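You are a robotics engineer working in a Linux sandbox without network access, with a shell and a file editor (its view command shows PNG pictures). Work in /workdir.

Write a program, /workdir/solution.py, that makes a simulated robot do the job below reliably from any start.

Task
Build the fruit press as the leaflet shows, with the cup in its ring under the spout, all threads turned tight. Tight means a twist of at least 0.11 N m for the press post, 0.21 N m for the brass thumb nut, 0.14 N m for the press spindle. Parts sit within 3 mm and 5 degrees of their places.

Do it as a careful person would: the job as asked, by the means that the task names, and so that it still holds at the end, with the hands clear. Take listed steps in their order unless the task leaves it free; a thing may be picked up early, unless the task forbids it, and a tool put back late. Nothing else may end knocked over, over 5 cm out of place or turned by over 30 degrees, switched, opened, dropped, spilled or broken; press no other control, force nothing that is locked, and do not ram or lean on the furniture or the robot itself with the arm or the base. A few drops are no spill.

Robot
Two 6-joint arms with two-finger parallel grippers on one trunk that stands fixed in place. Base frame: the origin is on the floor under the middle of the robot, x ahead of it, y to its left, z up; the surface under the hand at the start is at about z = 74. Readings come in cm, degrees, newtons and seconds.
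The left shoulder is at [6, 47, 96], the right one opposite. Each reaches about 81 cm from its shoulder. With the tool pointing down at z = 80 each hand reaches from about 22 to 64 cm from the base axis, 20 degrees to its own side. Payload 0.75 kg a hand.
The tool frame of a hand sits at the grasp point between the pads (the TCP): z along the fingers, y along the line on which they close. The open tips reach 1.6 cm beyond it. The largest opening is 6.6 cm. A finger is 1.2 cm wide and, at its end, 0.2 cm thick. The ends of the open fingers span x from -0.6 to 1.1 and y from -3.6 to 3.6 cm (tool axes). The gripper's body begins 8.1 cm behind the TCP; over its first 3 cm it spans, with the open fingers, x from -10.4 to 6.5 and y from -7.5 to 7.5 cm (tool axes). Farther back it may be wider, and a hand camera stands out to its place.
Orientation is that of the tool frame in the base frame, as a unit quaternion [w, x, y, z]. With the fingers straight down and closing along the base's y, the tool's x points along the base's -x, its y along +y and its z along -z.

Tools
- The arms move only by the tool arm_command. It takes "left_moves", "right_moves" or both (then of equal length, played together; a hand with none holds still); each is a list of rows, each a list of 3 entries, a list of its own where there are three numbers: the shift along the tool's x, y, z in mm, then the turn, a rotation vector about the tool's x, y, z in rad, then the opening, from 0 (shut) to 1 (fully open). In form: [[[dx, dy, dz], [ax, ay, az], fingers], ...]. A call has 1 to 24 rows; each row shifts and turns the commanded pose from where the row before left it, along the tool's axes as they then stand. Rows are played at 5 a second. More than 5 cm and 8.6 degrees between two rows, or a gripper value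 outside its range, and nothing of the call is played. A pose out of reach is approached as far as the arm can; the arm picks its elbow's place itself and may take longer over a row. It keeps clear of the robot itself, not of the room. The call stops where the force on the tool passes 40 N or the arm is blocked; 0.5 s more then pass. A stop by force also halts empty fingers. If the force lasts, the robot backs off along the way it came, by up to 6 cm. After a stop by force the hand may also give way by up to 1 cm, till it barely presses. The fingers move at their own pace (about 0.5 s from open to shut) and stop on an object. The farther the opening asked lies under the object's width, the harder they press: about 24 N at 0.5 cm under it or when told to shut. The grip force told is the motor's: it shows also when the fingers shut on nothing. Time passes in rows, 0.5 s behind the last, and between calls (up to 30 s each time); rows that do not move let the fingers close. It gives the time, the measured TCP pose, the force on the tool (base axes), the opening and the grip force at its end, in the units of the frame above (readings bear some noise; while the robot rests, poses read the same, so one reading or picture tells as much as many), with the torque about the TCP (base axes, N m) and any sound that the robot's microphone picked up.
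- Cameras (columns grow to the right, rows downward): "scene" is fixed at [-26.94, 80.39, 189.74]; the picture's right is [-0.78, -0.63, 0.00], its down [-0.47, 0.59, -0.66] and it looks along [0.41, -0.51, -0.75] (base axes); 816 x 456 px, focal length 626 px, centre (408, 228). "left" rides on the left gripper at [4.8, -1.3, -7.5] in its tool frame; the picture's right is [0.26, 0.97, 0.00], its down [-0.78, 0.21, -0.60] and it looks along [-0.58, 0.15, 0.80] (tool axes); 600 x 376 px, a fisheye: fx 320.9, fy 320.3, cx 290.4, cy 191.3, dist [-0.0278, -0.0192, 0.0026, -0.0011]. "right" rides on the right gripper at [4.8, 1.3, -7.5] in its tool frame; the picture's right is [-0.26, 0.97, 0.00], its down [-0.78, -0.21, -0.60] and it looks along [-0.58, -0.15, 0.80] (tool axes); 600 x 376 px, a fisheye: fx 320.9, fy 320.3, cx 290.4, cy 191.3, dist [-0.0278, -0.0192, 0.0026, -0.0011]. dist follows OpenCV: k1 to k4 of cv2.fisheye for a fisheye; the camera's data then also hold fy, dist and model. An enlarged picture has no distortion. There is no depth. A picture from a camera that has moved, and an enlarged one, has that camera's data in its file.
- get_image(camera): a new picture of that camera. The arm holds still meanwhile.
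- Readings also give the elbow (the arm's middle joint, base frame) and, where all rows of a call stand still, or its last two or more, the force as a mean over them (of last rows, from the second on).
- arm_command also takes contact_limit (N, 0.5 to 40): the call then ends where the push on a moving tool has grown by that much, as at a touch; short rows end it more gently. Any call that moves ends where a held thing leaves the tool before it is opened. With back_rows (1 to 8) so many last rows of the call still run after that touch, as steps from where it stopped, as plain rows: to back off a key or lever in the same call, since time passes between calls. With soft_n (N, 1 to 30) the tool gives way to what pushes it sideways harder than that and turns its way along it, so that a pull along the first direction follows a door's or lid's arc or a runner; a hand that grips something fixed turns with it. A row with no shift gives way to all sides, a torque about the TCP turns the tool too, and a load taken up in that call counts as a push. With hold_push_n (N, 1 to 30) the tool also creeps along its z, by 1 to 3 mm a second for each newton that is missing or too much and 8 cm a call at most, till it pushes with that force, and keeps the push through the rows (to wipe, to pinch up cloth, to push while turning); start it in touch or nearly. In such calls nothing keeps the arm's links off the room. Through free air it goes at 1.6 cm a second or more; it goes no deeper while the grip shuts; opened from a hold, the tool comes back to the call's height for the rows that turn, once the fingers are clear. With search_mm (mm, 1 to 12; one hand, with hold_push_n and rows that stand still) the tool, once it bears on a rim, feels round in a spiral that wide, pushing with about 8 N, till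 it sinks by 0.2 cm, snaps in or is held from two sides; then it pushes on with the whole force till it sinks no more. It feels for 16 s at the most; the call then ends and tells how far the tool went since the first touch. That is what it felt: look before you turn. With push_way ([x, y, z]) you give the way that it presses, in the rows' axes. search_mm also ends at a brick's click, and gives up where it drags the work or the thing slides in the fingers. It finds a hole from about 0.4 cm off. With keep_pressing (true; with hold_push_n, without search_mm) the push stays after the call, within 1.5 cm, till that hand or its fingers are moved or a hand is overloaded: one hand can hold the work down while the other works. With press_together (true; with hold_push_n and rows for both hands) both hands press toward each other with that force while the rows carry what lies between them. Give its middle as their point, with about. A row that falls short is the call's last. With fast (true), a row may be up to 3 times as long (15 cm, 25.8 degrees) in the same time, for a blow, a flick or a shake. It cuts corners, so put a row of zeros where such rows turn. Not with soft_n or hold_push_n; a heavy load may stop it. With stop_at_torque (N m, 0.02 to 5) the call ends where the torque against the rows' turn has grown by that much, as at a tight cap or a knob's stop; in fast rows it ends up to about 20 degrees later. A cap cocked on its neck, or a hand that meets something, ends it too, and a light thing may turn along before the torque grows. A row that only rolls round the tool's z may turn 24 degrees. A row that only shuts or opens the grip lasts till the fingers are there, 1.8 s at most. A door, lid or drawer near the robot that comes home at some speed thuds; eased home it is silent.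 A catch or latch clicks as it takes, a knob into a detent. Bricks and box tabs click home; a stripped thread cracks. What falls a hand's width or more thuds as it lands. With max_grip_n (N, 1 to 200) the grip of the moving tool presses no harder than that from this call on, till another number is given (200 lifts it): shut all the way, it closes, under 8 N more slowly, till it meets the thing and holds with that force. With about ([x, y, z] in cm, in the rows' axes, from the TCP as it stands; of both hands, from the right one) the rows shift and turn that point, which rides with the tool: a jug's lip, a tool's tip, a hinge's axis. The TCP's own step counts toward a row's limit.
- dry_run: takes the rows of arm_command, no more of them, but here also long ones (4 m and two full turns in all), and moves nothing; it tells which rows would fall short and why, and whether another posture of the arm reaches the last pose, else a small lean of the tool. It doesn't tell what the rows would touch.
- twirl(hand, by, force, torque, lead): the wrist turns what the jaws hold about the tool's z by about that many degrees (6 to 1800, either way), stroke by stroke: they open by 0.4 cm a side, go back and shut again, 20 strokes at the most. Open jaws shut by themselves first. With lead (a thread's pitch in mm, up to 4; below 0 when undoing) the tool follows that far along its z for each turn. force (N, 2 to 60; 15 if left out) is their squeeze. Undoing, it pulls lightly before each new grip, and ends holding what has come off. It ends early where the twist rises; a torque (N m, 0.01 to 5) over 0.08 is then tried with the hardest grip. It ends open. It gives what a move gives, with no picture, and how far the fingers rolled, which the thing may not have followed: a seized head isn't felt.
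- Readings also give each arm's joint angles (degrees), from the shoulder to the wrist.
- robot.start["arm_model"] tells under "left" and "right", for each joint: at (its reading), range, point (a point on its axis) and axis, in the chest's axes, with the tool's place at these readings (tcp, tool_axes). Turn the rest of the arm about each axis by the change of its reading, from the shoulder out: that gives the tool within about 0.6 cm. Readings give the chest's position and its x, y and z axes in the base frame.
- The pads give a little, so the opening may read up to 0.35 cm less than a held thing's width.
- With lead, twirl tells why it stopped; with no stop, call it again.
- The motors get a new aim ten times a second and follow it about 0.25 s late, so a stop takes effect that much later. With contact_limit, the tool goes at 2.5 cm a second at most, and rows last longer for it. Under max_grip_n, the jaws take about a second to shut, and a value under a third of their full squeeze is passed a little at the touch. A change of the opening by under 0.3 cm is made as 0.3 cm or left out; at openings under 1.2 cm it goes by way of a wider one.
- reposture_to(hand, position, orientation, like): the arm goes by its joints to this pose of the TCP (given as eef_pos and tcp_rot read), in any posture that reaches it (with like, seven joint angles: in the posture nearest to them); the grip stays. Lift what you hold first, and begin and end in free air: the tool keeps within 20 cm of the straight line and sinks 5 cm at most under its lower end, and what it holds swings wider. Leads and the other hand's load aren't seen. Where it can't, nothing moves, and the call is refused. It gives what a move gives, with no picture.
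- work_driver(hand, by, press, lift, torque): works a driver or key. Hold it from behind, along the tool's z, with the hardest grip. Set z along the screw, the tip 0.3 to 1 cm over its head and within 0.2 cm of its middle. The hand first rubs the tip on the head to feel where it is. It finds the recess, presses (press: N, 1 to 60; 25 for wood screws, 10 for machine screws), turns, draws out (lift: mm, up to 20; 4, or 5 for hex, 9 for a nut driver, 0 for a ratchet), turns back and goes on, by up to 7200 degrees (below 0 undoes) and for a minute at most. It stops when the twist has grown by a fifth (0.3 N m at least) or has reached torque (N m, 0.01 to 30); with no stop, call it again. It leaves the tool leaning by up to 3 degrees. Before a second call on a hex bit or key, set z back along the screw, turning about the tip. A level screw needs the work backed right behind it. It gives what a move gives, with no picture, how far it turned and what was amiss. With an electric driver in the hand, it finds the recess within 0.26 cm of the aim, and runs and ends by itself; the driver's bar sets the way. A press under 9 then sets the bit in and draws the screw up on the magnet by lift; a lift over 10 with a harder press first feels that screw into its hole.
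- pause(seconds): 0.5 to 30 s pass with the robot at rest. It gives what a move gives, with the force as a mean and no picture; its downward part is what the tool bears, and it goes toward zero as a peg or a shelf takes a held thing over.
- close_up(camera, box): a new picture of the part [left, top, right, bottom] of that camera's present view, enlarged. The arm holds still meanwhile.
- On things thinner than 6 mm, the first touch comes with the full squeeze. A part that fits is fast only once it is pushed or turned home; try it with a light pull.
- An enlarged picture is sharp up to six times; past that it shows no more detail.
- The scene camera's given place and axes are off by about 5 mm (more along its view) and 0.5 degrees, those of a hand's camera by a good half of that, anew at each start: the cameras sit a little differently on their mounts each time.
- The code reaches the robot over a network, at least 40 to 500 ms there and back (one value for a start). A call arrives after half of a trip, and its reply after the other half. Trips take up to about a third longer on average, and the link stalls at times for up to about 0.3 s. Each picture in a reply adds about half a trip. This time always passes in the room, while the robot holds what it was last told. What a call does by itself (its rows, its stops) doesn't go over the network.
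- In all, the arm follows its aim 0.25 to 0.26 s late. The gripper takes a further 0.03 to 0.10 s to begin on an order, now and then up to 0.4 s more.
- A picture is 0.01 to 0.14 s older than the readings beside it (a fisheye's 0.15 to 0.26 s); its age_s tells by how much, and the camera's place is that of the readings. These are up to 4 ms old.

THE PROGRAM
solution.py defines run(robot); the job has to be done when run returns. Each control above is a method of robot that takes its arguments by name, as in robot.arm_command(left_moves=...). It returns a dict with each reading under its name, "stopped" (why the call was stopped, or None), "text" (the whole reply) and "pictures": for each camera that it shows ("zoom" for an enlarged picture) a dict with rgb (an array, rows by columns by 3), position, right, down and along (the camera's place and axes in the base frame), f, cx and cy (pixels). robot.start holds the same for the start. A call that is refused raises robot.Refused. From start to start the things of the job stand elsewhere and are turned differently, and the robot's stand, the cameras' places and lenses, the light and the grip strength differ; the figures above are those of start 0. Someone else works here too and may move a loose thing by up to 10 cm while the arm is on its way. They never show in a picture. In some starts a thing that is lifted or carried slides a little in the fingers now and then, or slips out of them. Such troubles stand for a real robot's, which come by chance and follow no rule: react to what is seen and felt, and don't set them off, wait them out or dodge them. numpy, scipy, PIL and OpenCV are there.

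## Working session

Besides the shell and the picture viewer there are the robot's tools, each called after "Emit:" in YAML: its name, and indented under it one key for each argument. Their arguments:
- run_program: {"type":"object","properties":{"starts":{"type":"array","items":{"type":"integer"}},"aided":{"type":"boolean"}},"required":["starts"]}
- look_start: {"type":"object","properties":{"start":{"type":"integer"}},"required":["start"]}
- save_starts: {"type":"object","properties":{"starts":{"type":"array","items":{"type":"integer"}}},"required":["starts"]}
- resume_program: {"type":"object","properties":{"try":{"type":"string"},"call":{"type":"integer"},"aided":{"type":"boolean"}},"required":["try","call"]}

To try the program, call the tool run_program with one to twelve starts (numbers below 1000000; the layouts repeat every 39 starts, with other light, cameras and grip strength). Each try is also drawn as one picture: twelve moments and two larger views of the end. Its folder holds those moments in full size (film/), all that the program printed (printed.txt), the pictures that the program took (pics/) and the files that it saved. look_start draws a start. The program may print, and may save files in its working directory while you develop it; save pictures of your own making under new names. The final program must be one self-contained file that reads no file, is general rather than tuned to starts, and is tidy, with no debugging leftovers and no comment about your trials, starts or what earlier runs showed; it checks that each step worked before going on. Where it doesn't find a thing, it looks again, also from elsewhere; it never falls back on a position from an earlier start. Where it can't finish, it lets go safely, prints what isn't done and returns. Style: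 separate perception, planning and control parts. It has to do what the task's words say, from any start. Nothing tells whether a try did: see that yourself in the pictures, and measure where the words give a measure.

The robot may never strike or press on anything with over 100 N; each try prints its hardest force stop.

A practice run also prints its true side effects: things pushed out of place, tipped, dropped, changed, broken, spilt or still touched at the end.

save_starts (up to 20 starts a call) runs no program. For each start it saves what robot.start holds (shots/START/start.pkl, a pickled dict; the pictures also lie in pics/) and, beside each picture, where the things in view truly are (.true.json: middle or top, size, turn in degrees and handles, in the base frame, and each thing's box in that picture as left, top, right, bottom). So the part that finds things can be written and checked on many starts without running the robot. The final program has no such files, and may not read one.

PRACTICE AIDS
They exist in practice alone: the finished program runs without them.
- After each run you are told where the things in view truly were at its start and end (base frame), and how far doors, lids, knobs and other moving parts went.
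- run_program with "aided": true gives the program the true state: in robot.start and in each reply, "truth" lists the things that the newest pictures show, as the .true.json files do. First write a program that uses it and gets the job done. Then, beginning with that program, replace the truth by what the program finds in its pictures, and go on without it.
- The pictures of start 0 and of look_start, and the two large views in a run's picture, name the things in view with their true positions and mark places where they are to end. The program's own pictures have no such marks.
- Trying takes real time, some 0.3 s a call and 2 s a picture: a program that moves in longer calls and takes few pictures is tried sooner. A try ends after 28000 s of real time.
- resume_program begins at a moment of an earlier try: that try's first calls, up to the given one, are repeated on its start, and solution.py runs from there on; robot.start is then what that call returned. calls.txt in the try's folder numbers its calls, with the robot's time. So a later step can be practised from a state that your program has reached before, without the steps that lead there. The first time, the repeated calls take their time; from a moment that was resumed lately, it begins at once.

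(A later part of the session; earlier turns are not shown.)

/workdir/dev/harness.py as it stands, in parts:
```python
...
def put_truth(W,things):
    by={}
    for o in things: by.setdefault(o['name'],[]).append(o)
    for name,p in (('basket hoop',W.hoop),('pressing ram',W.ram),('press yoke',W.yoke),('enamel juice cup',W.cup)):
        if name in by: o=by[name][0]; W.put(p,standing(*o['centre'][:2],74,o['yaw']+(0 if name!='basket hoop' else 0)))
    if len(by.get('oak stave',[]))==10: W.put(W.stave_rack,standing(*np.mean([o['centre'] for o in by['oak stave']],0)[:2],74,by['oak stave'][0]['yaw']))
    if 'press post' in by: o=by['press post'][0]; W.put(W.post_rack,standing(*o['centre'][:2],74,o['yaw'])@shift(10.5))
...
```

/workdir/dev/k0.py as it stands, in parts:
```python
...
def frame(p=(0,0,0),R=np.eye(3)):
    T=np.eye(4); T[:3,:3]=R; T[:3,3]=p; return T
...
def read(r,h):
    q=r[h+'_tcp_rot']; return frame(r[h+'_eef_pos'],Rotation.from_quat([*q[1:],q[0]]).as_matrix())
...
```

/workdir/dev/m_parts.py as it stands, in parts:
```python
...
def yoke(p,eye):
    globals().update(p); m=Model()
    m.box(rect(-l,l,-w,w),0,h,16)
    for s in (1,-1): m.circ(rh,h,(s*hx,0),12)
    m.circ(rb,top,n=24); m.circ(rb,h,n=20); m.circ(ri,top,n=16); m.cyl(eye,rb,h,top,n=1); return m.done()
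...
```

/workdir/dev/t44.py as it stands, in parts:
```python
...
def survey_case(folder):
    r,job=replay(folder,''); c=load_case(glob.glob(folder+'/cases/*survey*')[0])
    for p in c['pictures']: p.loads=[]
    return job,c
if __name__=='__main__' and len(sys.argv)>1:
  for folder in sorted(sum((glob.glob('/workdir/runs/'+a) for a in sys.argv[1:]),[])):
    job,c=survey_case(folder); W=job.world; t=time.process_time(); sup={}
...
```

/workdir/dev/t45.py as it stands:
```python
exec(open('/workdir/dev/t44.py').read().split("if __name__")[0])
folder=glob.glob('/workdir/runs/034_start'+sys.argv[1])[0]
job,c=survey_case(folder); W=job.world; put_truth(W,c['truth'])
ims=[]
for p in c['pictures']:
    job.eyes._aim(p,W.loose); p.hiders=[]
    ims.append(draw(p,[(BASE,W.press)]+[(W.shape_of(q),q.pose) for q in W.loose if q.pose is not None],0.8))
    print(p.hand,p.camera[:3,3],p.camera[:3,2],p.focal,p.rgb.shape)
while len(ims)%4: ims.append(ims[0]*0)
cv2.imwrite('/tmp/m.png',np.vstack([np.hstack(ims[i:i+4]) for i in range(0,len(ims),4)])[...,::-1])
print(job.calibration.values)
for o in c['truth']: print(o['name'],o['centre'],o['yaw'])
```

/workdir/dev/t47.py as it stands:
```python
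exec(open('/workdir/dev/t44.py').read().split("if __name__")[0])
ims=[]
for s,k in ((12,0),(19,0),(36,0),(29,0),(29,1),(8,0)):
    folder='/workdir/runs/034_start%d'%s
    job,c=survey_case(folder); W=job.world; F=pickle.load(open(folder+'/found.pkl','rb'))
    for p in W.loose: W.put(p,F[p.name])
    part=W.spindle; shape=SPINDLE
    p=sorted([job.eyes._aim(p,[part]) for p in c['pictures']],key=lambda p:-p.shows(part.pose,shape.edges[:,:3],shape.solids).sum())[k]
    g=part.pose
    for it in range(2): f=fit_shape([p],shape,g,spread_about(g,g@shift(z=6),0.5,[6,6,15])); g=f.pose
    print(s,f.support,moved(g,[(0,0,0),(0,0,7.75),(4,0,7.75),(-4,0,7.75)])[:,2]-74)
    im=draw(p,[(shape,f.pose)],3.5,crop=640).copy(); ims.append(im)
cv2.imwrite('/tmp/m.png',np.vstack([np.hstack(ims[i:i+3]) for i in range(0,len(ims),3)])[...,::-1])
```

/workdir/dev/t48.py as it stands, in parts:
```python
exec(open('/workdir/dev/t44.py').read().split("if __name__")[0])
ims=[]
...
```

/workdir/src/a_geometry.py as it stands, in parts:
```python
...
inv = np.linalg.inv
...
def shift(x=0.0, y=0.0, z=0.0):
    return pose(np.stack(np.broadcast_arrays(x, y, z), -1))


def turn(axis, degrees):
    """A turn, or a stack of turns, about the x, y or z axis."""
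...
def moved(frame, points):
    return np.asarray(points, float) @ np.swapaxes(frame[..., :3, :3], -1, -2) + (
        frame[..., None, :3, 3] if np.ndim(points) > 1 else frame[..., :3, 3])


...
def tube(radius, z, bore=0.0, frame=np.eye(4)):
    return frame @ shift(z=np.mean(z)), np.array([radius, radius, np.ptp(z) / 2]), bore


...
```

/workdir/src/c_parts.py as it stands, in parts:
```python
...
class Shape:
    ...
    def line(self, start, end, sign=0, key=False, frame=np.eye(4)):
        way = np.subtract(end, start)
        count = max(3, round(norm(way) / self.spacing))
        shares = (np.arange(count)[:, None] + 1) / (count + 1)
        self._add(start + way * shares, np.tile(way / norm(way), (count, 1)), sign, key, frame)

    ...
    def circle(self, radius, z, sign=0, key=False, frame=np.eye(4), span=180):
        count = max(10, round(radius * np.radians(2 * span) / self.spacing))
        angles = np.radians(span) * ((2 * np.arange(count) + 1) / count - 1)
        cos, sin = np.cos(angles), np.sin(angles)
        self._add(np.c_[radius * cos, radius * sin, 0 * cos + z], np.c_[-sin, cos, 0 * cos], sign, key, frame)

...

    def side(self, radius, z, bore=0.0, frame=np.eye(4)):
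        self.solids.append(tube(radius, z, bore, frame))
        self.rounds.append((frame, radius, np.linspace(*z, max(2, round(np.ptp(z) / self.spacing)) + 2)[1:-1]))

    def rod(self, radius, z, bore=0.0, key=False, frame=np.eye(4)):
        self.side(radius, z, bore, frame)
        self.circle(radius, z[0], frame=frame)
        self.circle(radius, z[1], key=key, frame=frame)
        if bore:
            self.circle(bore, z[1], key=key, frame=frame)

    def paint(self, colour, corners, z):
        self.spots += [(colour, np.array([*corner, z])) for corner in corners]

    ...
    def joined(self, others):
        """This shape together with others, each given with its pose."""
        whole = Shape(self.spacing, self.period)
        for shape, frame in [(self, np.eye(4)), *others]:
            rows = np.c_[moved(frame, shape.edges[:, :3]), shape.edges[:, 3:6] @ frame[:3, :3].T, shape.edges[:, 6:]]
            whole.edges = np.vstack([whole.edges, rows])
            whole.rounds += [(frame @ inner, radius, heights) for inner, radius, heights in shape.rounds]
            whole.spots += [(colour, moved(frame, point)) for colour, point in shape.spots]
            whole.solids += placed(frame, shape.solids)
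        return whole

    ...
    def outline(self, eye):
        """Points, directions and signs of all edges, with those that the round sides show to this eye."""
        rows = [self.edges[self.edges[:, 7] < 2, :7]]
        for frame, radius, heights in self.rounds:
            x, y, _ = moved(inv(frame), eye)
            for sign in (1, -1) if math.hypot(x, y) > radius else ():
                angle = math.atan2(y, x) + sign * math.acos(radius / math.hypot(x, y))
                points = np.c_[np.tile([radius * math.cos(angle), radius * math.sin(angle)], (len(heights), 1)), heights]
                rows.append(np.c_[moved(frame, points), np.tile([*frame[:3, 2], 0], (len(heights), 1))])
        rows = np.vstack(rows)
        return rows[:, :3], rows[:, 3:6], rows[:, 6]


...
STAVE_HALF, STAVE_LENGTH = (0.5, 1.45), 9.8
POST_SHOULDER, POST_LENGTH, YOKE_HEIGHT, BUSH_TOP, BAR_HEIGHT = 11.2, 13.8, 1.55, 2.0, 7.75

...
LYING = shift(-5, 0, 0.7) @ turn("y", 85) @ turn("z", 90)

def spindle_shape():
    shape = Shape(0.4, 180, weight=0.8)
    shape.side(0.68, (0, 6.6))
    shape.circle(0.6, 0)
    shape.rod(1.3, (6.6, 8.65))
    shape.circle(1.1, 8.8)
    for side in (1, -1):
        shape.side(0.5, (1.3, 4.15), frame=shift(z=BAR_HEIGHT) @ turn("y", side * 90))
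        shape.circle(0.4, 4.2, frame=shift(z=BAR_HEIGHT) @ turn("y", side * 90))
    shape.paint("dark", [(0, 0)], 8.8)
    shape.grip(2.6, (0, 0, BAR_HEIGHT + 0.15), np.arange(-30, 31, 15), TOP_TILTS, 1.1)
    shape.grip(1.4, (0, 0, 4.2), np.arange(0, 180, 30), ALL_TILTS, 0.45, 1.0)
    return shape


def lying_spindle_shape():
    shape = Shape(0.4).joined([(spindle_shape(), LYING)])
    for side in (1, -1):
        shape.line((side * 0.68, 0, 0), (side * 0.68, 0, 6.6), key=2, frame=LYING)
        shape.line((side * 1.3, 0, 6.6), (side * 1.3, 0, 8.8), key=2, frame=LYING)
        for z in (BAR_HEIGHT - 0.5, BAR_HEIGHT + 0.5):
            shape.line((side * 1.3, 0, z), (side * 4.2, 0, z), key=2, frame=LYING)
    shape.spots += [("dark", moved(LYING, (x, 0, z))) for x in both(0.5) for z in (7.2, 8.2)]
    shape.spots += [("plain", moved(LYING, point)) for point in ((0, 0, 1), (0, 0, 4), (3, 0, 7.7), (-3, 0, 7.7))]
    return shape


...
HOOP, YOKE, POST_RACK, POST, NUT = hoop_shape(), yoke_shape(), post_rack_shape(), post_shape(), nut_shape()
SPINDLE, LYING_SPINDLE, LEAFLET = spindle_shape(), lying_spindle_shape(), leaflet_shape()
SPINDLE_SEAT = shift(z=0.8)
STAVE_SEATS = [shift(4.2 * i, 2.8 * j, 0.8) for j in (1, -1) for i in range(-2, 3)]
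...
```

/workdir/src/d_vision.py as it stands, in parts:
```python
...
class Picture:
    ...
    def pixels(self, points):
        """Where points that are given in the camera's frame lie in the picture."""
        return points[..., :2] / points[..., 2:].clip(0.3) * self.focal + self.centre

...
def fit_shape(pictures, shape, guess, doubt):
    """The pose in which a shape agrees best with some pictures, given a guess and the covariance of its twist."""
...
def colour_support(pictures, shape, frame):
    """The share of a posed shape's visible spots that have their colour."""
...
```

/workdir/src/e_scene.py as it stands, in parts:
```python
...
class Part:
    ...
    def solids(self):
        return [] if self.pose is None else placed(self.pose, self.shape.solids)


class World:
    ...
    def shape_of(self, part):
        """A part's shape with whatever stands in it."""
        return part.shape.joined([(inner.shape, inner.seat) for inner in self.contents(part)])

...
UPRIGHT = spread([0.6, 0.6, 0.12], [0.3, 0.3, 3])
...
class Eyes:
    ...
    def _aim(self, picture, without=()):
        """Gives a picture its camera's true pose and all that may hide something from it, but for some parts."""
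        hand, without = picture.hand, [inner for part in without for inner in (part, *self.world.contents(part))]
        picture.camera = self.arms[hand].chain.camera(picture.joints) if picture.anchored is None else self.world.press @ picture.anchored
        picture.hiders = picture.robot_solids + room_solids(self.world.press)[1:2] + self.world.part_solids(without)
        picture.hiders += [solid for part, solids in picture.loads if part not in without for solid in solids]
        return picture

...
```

View /tmp/m.png

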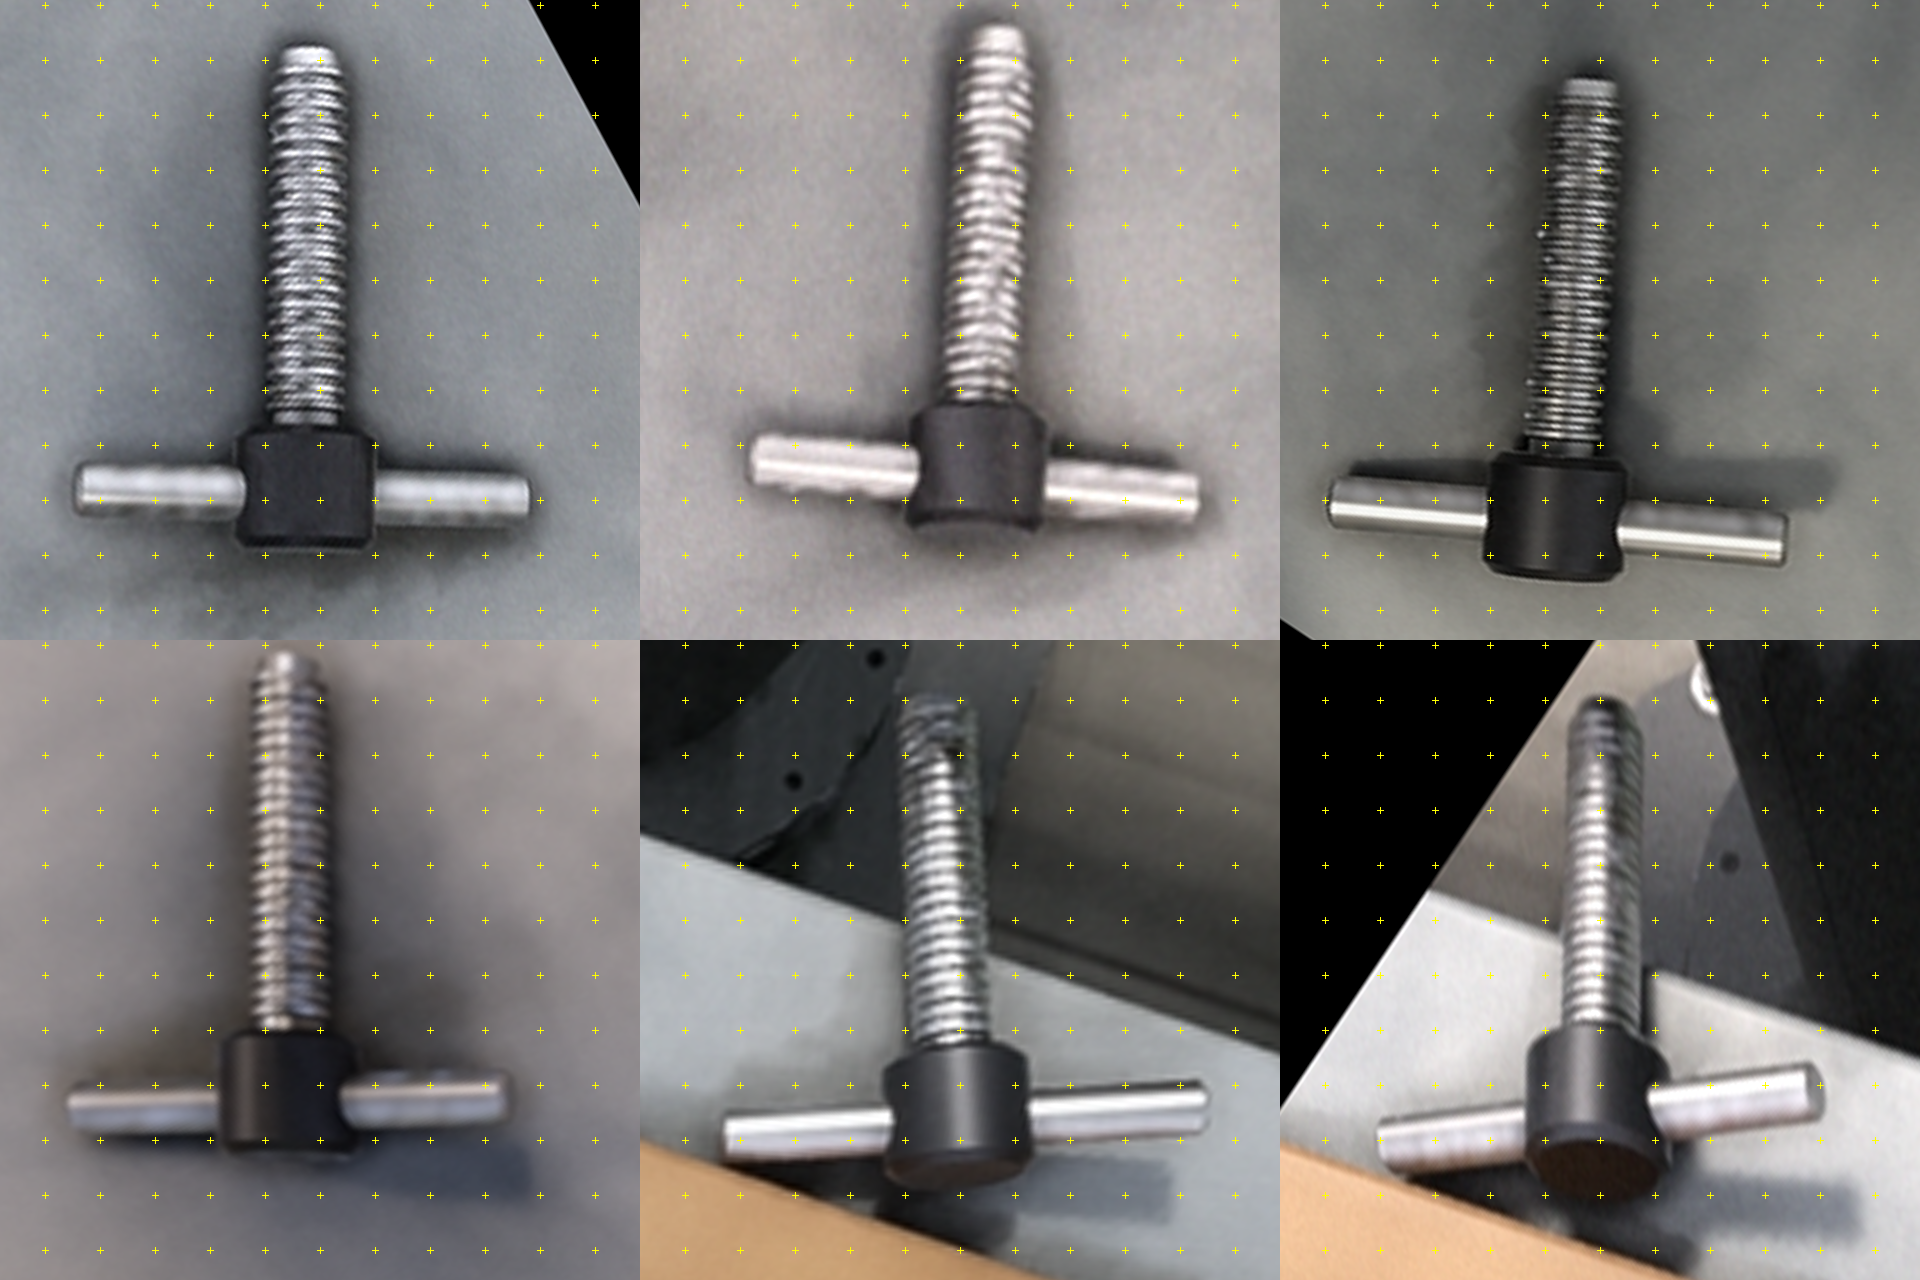

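```bash
cd /workdir; export OMP_NUM_THREADS=1 OPENBLAS_NUM_THREADS=1; python - <<'E'
p='src/c_parts.py'; s=open(p).read()
s=s.replace("BUSH_TOP, BAR_HEIGHT = 11.2, 13.8, 1.55, 2.0, 7.75","BUSH_TOP, BAR_HEIGHT = 11.2, 13.8, 1.55, 2.0, 8.07")
s=s.replace('''    shape.side(0.68, (0, 6.6))
    shape.circle(0.6, 0)
    shape.rod(1.3, (6.6, 8.65))
    shape.circle(1.1, 8.8)
    for side in (1, -1):
        shape.side(0.5, (1.3, 4.15), frame=shift(z=BAR_HEIGHT) @ turn("y", side * 90))
        shape.circle(0.4, 4.2, frame=shift(z=BAR_HEIGHT) @ turn("y", side * 90))
    shape.paint("dark", [(0, 0)], 8.8)
''','''    shape.side(0.68, (0.15, 6.9))
    shape.circle(0.48, 0)
    shape.side(1.29, (6.95, 9.05))
    for z in (6.9, 9.1):
        shape.circle(1.17, z)
    for side in (1, -1):
        shape.side(0.49, (1.3, 4.13), frame=shift(z=BAR_HEIGHT) @ turn("y", side * 90))
        shape.circle(0.42, 4.17, frame=shift(z=BAR_HEIGHT) @ turn("y", side * 90))
    shape.paint("dark", [(0, 0)], 9.1)
''')
s=s.replace('''        shape.line((side * 0.68, 0, 0), (side * 0.68, 0, 6.6), key=2, frame=LYING)
        shape.line((side * 1.3, 0, 6.6), (side * 1.3, 0, 8.8), key=2, frame=LYING)''','''        shape.line((side * 0.68, 0, 0), (side * 0.68, 0, 6.9), key=2, frame=LYING)
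        shape.line((side * 1.3, 0, 6.9), (side * 1.3, 0, 9.1), key=2, frame=LYING)''')
s=s.replace("for z in (7.2, 8.2)]","for z in (7.5, 8.5)]").replace("(3, 0, 7.7), (-3, 0, 7.7)","(3, 0, 8), (-3, 0, 8)")
s=s.replace("SPINDLE_SEAT = shift(z=0.8)","SPINDLE_SEAT = shift(z=0.5)")
open(p,'w').write(s)
E
sed -i 's/7.75/8.07/g' dev/t47.py; python dev/t47.py
```

```text
12 0.6641584617386769 [0.56 1.71 1.65 1.77]
19 0.5941729986172364 [0.79 1.11 0.72 1.5 ]
36 0.5909437635554309 [ 0.12  1.29 -0.12  2.69]
29 0.7328298254355473 [-1.94  0.57  1.52 -0.38]
29 0.6338021210825946 [-0.48  1.52  2.36  0.69]
8 0.5837877806319778 [-1.15  1.54  1.89  1.18]
```

View /tmp/m.png

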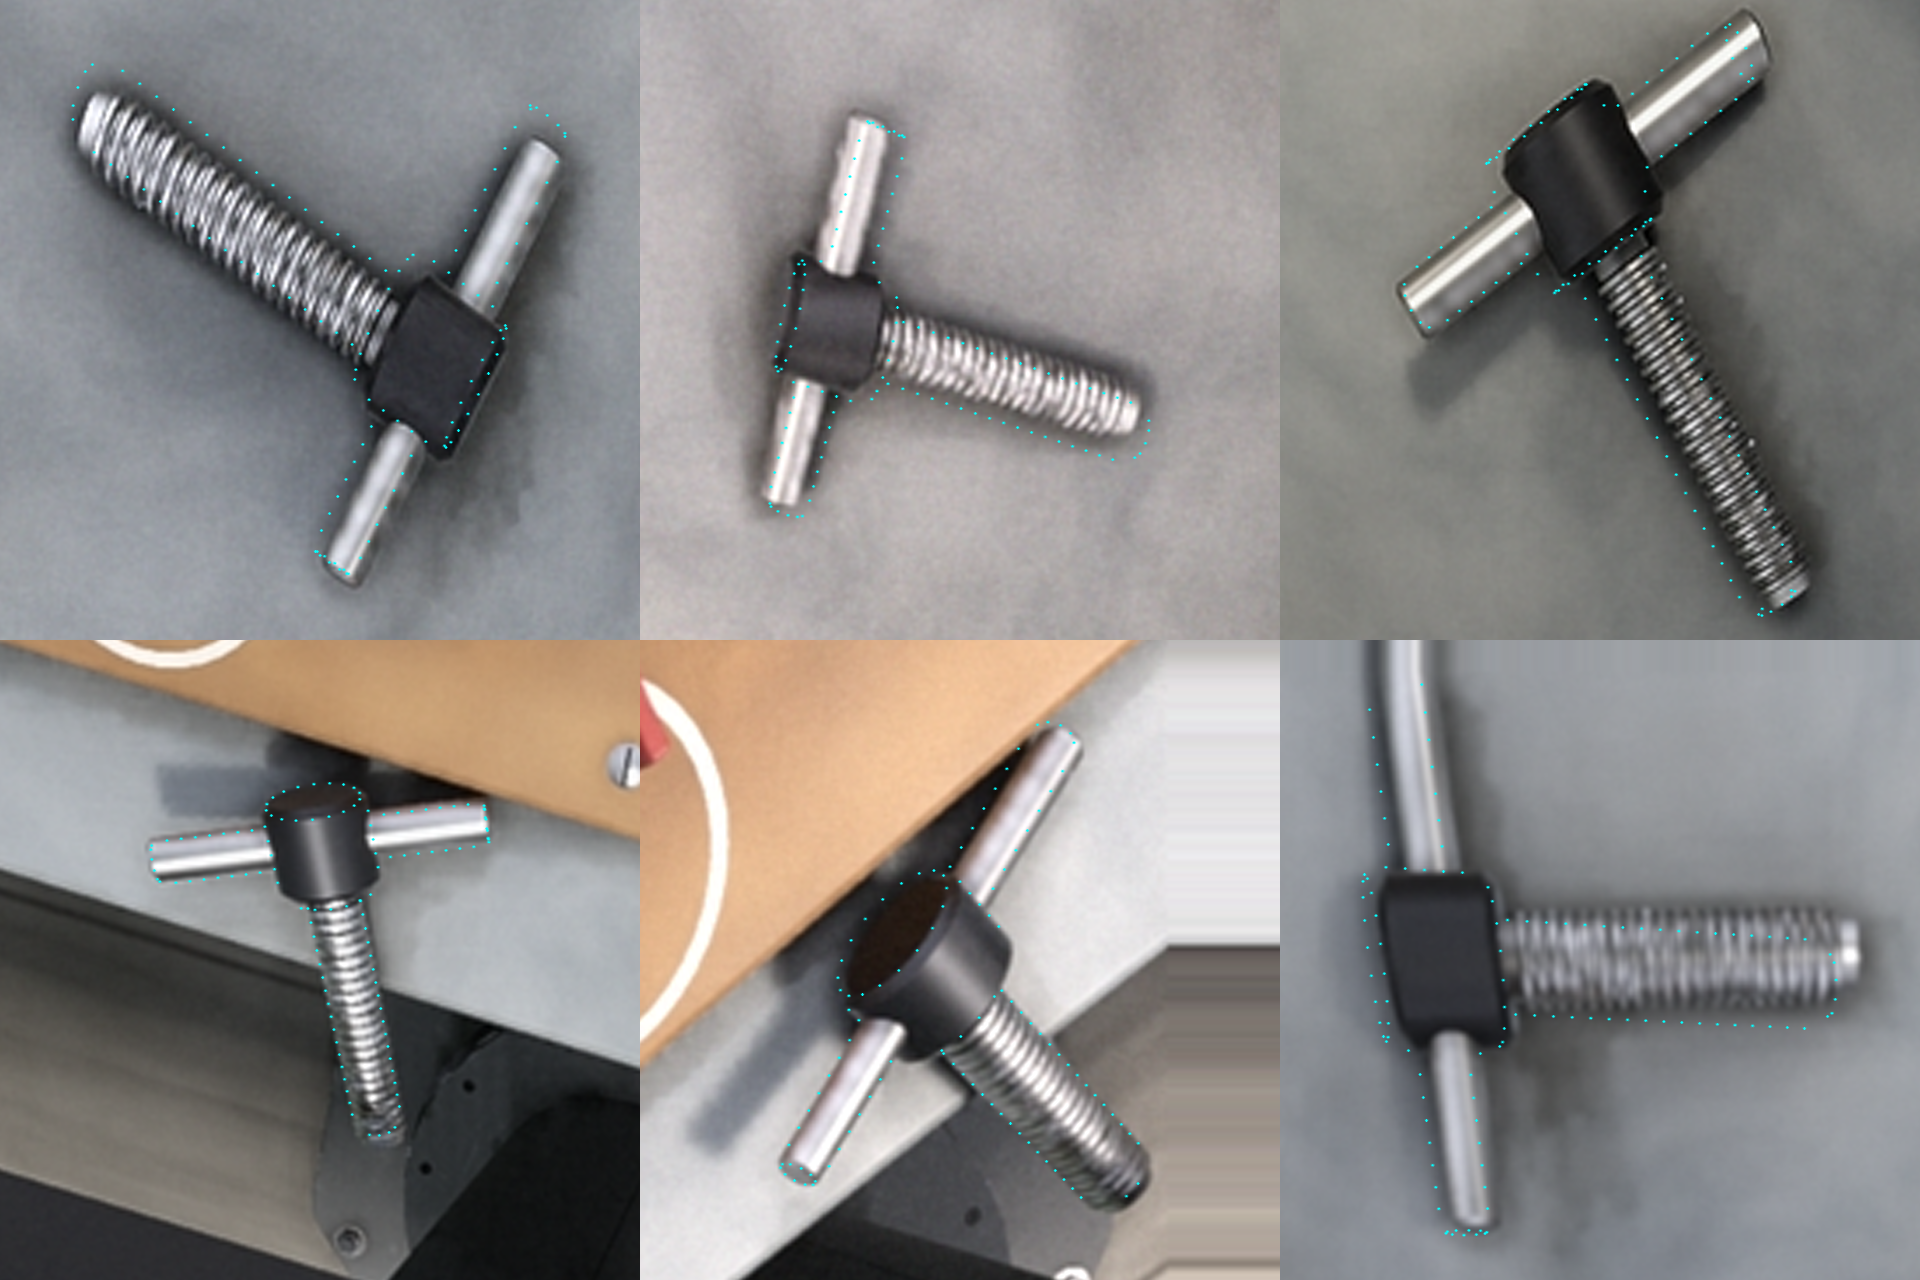

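```bash
cd /workdir; export OMP_NUM_THREADS=1 OPENBLAS_NUM_THREADS=1; python - <<'E'
p='src/c_parts.py'; s=open(p).read()
s=s.replace('''    def side(self, radius, z, bore=0.0, frame=np.eye(4)):
        self.solids.append(tube(radius, z, bore, frame))
        self.rounds.append((frame, radius, np.linspace(*z, max(2, round(np.ptp(z) / self.spacing)) + 2)[1:-1]))
''','''    def side(self, radius, z, bore=0.0, frame=np.eye(4), sign=0):
        self.solids.append(tube(radius, z, bore, frame))
        self.rounds.append((frame, radius, np.linspace(*z, max(2, round(np.ptp(z) / self.spacing)) + 2)[1:-1], sign))
''')
s=s.replace("[(frame @ inner, radius, heights) for inner, radius, heights in shape.rounds]","[(frame @ inner, *rest) for inner, *rest in shape.rounds]")
s=s.replace('''        for frame, radius, heights in self.rounds:
            x, y, _ = moved(inv(frame), eye)
            for sign in (1, -1) if math.hypot(x, y) > radius else ():
                angle = math.atan2(y, x) + sign * math.acos(radius / math.hypot(x, y))
''','''        for frame, radius, heights, sign in self.rounds:
            x, y, _ = moved(inv(frame), eye)
            for side in (1, -1) if math.hypot(x, y) > radius else ():
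                angle = math.atan2(y, x) + side * math.acos(radius / math.hypot(x, y))
''').replace("np.tile([*frame[:3, 2], 0], (len(heights), 1))","np.tile([*(side * frame[:3, 2]), sign], (len(heights), 1))")
s=s.replace("def spindle_shape():\n","def spindle_shape(shine=0):\n").replace("shape.side(0.68, (0.15, 6.9))","shape.side(0.68, (0.15, 6.9), sign=shine)").replace("shape.side(1.29, (6.95, 9.05))","shape.side(1.29, (6.95, 9.05), sign=-shine)")
s=s.replace('''shape.side(0.49, (1.3, 4.13), frame=shift(z=BAR_HEIGHT) @ turn("y", side * 90))''','''shape.side(0.49, (1.3, 4.13), frame=shift(z=BAR_HEIGHT) @ turn("y", side * 90), sign=shine)''')
s=s.replace("joined([(spindle_shape(), LYING)])","joined([(spindle_shape(1), LYING)])")
open(p,'w').write(s)
E
sed -i 's/shape=SPINDLE/shape=spindle_shape(int(sys.argv[1]))/' dev/t47.py; python dev/t47.py -1;  python dev/t47.py 1
```

```text
12 0.4764005887716219 [ 0.62  1.08 -0.14  2.29]
19 0.47299434323812406 [0.31 1.18 0.48 1.88]
36 0.5104234737613951 [-0.06  0.3   1.85 -1.24]
29 0.42211256998977903 [-1.23  1.46  2.98 -0.06]
29 0.5351556625759445 [-0.71  1.77  2.47  1.08]
8 0.4206247451298247 [-0.7   0.88  2.78 -1.02]
12 0.5322569675389963 [ 0.08  0.51  1.3  -0.27]
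19 0.5346047146223937 [0.56 1.45 0.57 2.32]
36 0.5058357237759625 [0.08 0.55 0.24 0.86]
29 0.5368154565043843 [-1.7   0.75  1.34  0.15]
29 0.4927962053826221 [-0.94  1.38  2.28  0.49]
8 0.45666536295574645 [0.4  1.05 1.72 0.38]
```

View /tmp/m.png

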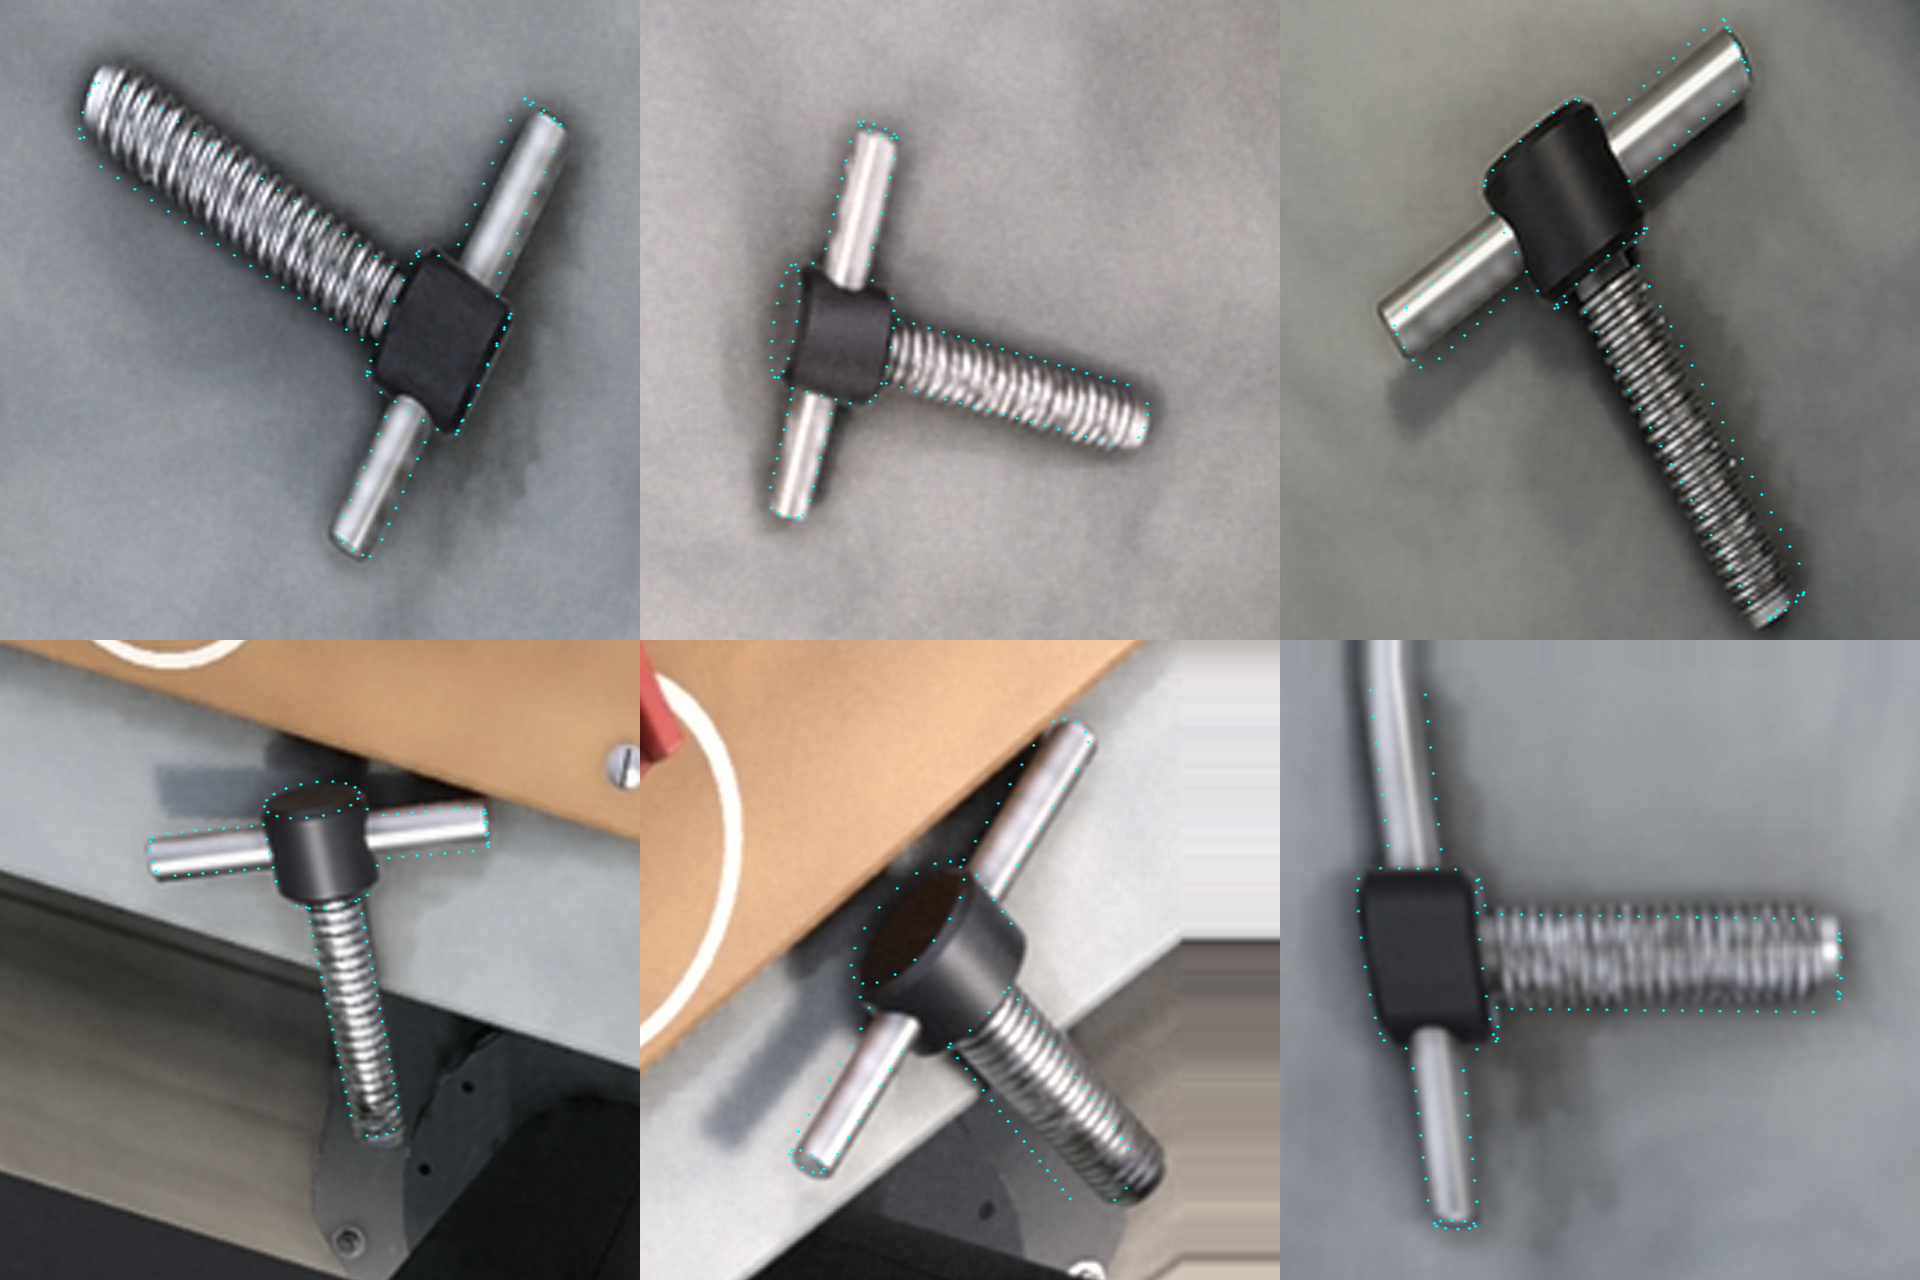

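```bash
cd /workdir; export OMP_NUM_THREADS=1 OPENBLAS_NUM_THREADS=1; python dev/t45.py 11 | head -12
```

```text
left [ 47.65  17.36 115.88] [-0.57 -0.2  -0.8 ] 443.4 (600, 600, 3)
left [ 55.75  21.02 113.42] [-0.07 -0.42 -0.9 ] 443.4 (600, 600, 3)
left [ 55.28  41.62 113.59] [ 0.09 -0.41 -0.91] 443.4 (600, 600, 3)
left [ 48.57  55.49 115.71] [-0.26 -0.54 -0.8 ] 443.4 (600, 600, 3)
left [ 53.2   35.82 116.09] [-0.54 -0.27 -0.8 ] 443.4 (600, 600, 3)
right [ 49.32 -14.45 114.9 ] [-0.62  0.23 -0.75] 443.4 (600, 600, 3)
right [ 60.1  -17.53 113.51] [-0.28  0.32 -0.9 ] 443.4 (600, 600, 3)
right [ 60.59 -25.09 114.29] [-0.26  0.   -0.97] 443.4 (600, 600, 3)
right [ 48.26 -45.32 116.02] [-0.14  0.58 -0.8 ] 443.4 (600, 600, 3)
right [ 53.3  -25.92 115.9 ] [-0.52  0.31 -0.8 ] 443.4 (600, 600, 3)
[55.84  5.18 74.    0.31 -1.15 -0.29 -0.18  2.97  1.28 -0.97  0.17 -0.22  0.34 -0.01  0.    0.    0.03  0.24 -0.01 -0.    0.01  0.   -0.09  0.03  0.47  1.33 -1.1  -4.21 -0.29  0.33 -0.76 -0.01  0.
  0.   -0.03 -0.24  0.05  0.   -0.   -0.  ]
```

View /tmp/m.png

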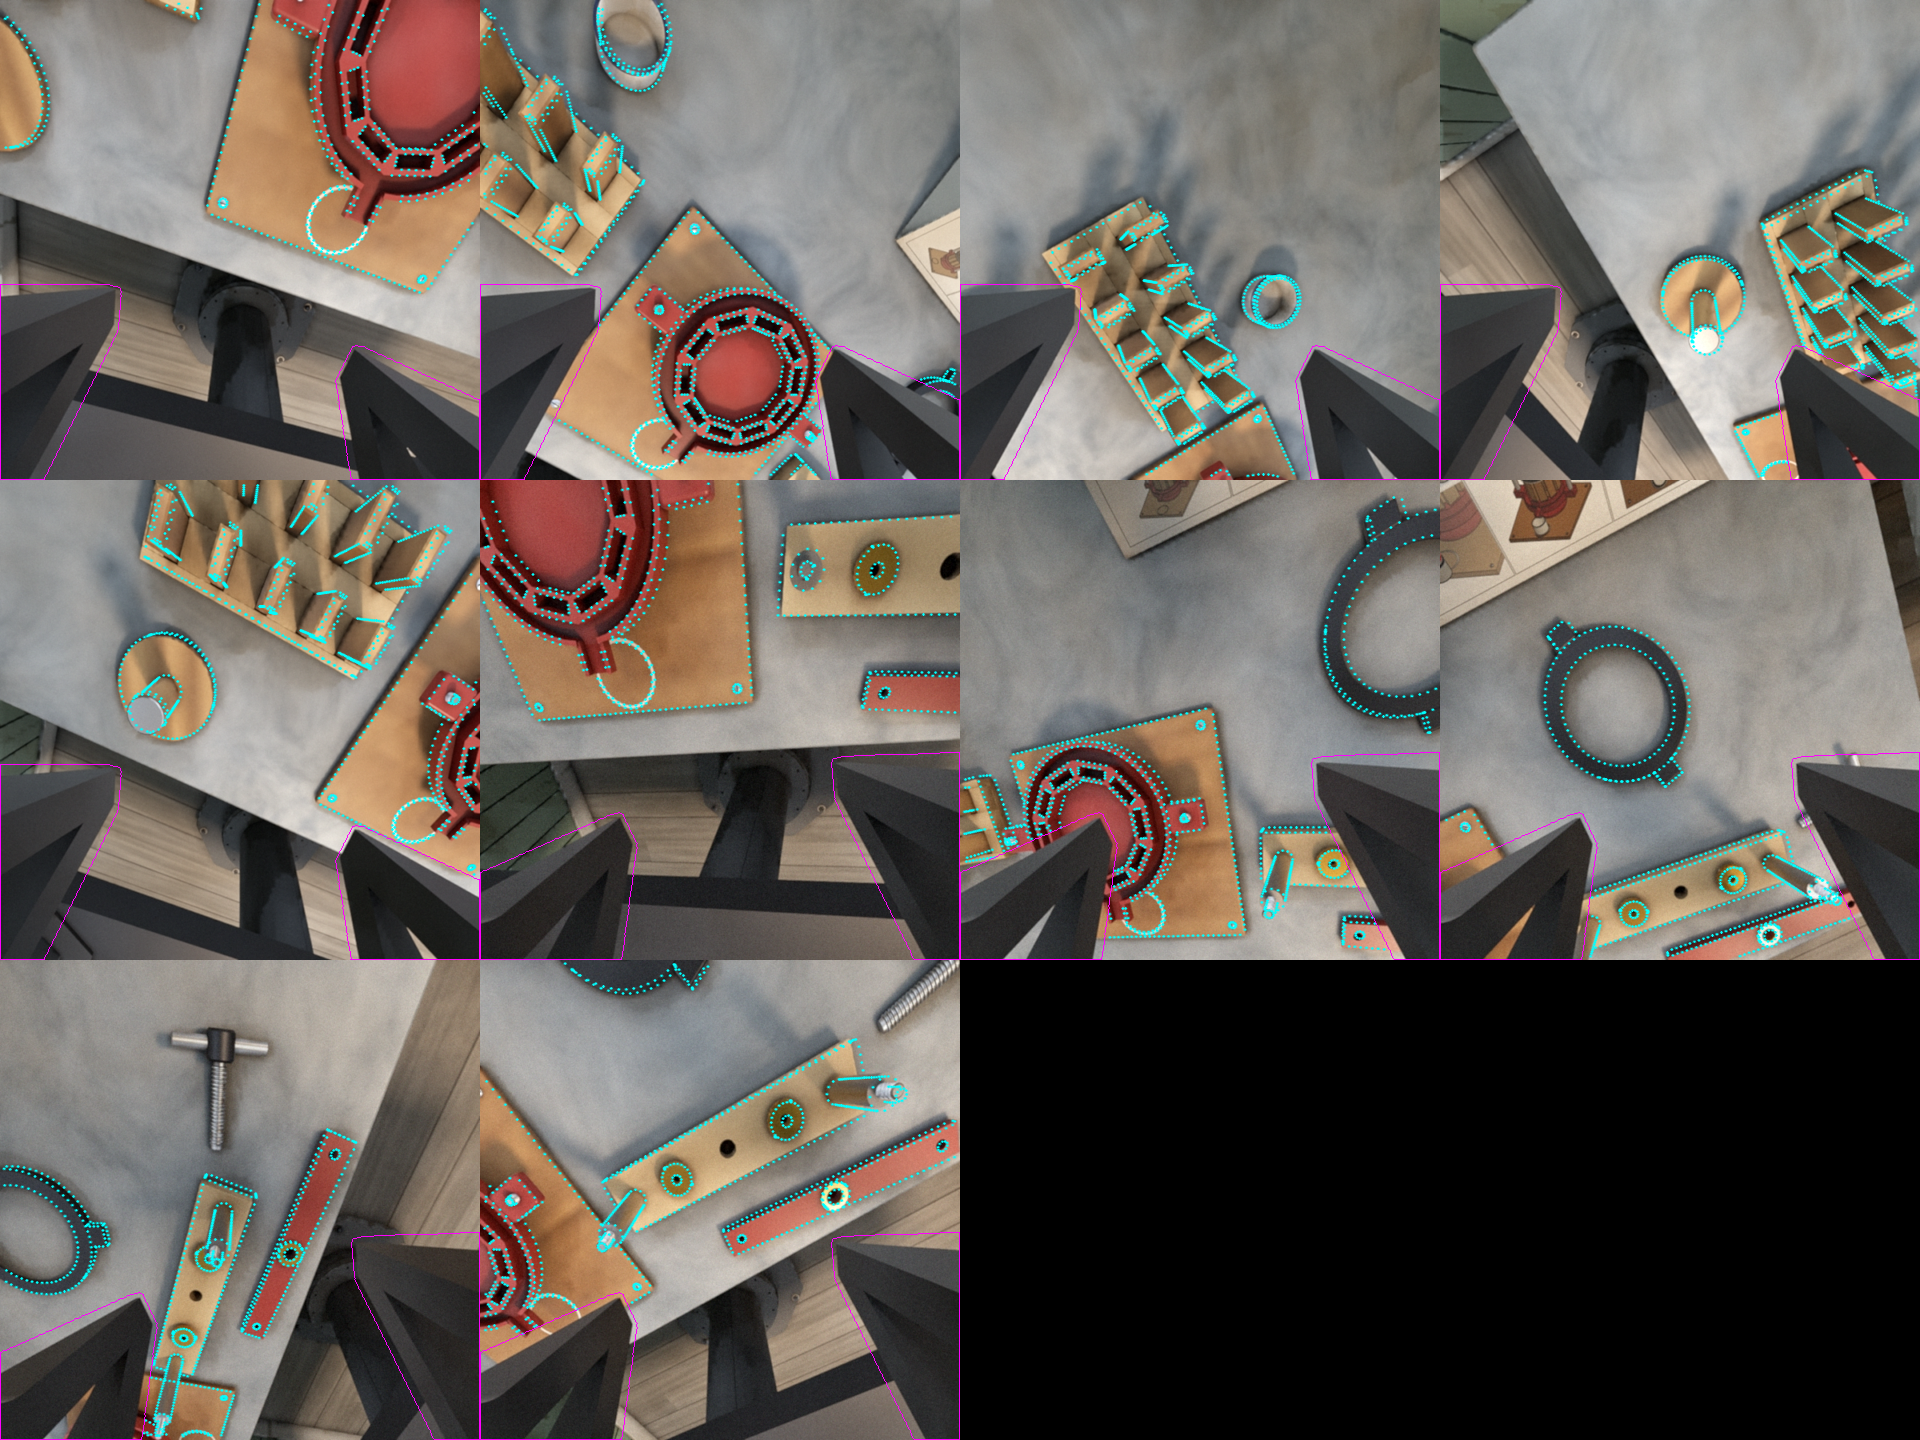

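```bash
cd /workdir; export OMP_NUM_THREADS=1 OPENBLAS_NUM_THREADS=1; cat > dev/t49.py <<'E'
exec(open('/workdir/dev/t44.py').read().split("if __name__")[0])
for folder in sorted(sum((glob.glob('/workdir/runs/'+a) for a in sys.argv[1:]),[])):
    job,c=survey_case(folder); W=job.world; put_truth(W,c['truth'])
    for part in W.loose:
        if part.pose is None: continue
        shape=W.shape_of(part); out=[]
        for p in c['pictures']:
            job.eyes._aim(p,[part]); f=fit_shape([p],shape,part.pose,UPRIGHT)
            if f.seen>0.25*len(shape.edges): out.append('%.2f/%.2f(%.1f)'%(f.support,colour_support([p],shape,f.pose),f.seen/len(shape.edges)))
        print(folder[-4:],part.name,' '.join(out))
    p=job.eyes._aim(c['pictures'][-1],[W.yoke]); u=p.pixels(moved(inv(p.camera)@W.yoke.pose,[s[1] for s in YOKE.spots])).astype(int).clip(0,599); print(p.rgb[u[:,1],u[:,0]].mean(0), np.median(p.rgb[:200],(0,1)))
E
python dev/t49.py 034_start{11,8,3,12}
```

```text
rt11 stave rack 0.76/0.95(0.3) 0.66/0.94(0.6) 0.71/0.97(0.5) 0.77/0.96(0.5)
rt11 post rack 0.72/0.55(0.3) 0.74/0.86(0.4) 0.79/0.89(0.7) 0.79/0.88(0.8) 0.67/0.86(0.9)
rt11 hoop 0.41/1.00(0.5) 0.53/1.00(0.7) 0.66/1.00(0.5)
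rt11 ram 0.59/1.00(0.3) 0.63/0.91(0.9) 0.66/0.91(0.9)
rt11 yoke 0.63/0.80(0.3) 0.63/0.12(0.5) 0.73/0.96(0.8) 0.68/0.41(0.7)
rt11 cup 0.53/0.94(0.7) 0.59/0.94(0.8)
[200.5  112.69  95.19] [155. 152. 150.]
rt12 stave rack 0.83/1.00(0.4) 0.73/1.00(0.5)
rt12 post rack 0.81/0.86(0.5) 0.83/0.84(0.4) 0.80/0.94(0.8) 0.76/0.90(0.6) 0.85/0.96(0.9)
rt12 hoop 0.71/1.00(0.3) 0.72/1.00(0.7) 0.69/1.00(0.6) 0.70/1.00(0.4)
rt12 ram 0.65/0.91(0.9) 0.74/1.00(0.9) 0.67/1.00(0.6) 0.74/0.91(0.9)
rt12 yoke 0.78/0.88(0.5) 0.67/0.99(0.8) 0.75/0.72(0.7)
rt12 cup 0.63/0.00(0.3) 0.61/1.00(0.8) 0.55/1.00(0.8)
[190.81 121.   115.38] [143. 142. 145.]
art3 stave rack 0.77/1.00(0.6) 0.79/0.99(0.6) 0.79/1.00(0.6)
art3 post rack 0.80/0.88(0.7) 0.83/0.90(0.3) 0.71/0.82(0.6) 0.67/0.96(0.5) 0.72/0.91(0.9)
art3 hoop 0.55/1.00(0.3) 0.59/0.94(0.7) 0.59/0.99(0.7) 0.58/0.97(0.4)
art3 ram 0.80/0.91(0.9) 0.76/1.00(0.5) 0.73/0.91(0.9)
art3 yoke 0.71/1.00(0.8) 0.74/0.90(0.3) 0.76/1.00(0.5) 0.75/0.85(0.8)
art3 cup 0.52/1.00(0.8)
[192.25 113.62 104.75] [127. 121. 116.]
art8 stave rack 0.73/1.00(0.6) 0.72/1.00(0.5) 0.77/1.00(0.3) 0.72/1.00(0.5)
art8 post rack 0.74/0.85(0.7) 0.79/0.83(0.4) 0.75/1.00(0.8) 0.78/0.90(0.8) 0.79/0.99(0.9)
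art8 hoop 0.40/1.00(0.3) 0.44/1.00(0.6) 0.50/1.00(0.5)
art8 ram 0.70/0.91(0.9) 0.76/1.00(0.6)
art8 yoke 0.83/1.00(0.4) 0.72/1.00(0.6) 0.77/1.00(0.8) 0.73/1.00(0.8)
art8 cup 0.63/1.00(0.5) 0.70/1.00(0.5) 0.56/1.00(0.8)
[171.    82.94  78.25] [148. 148. 151.]
```

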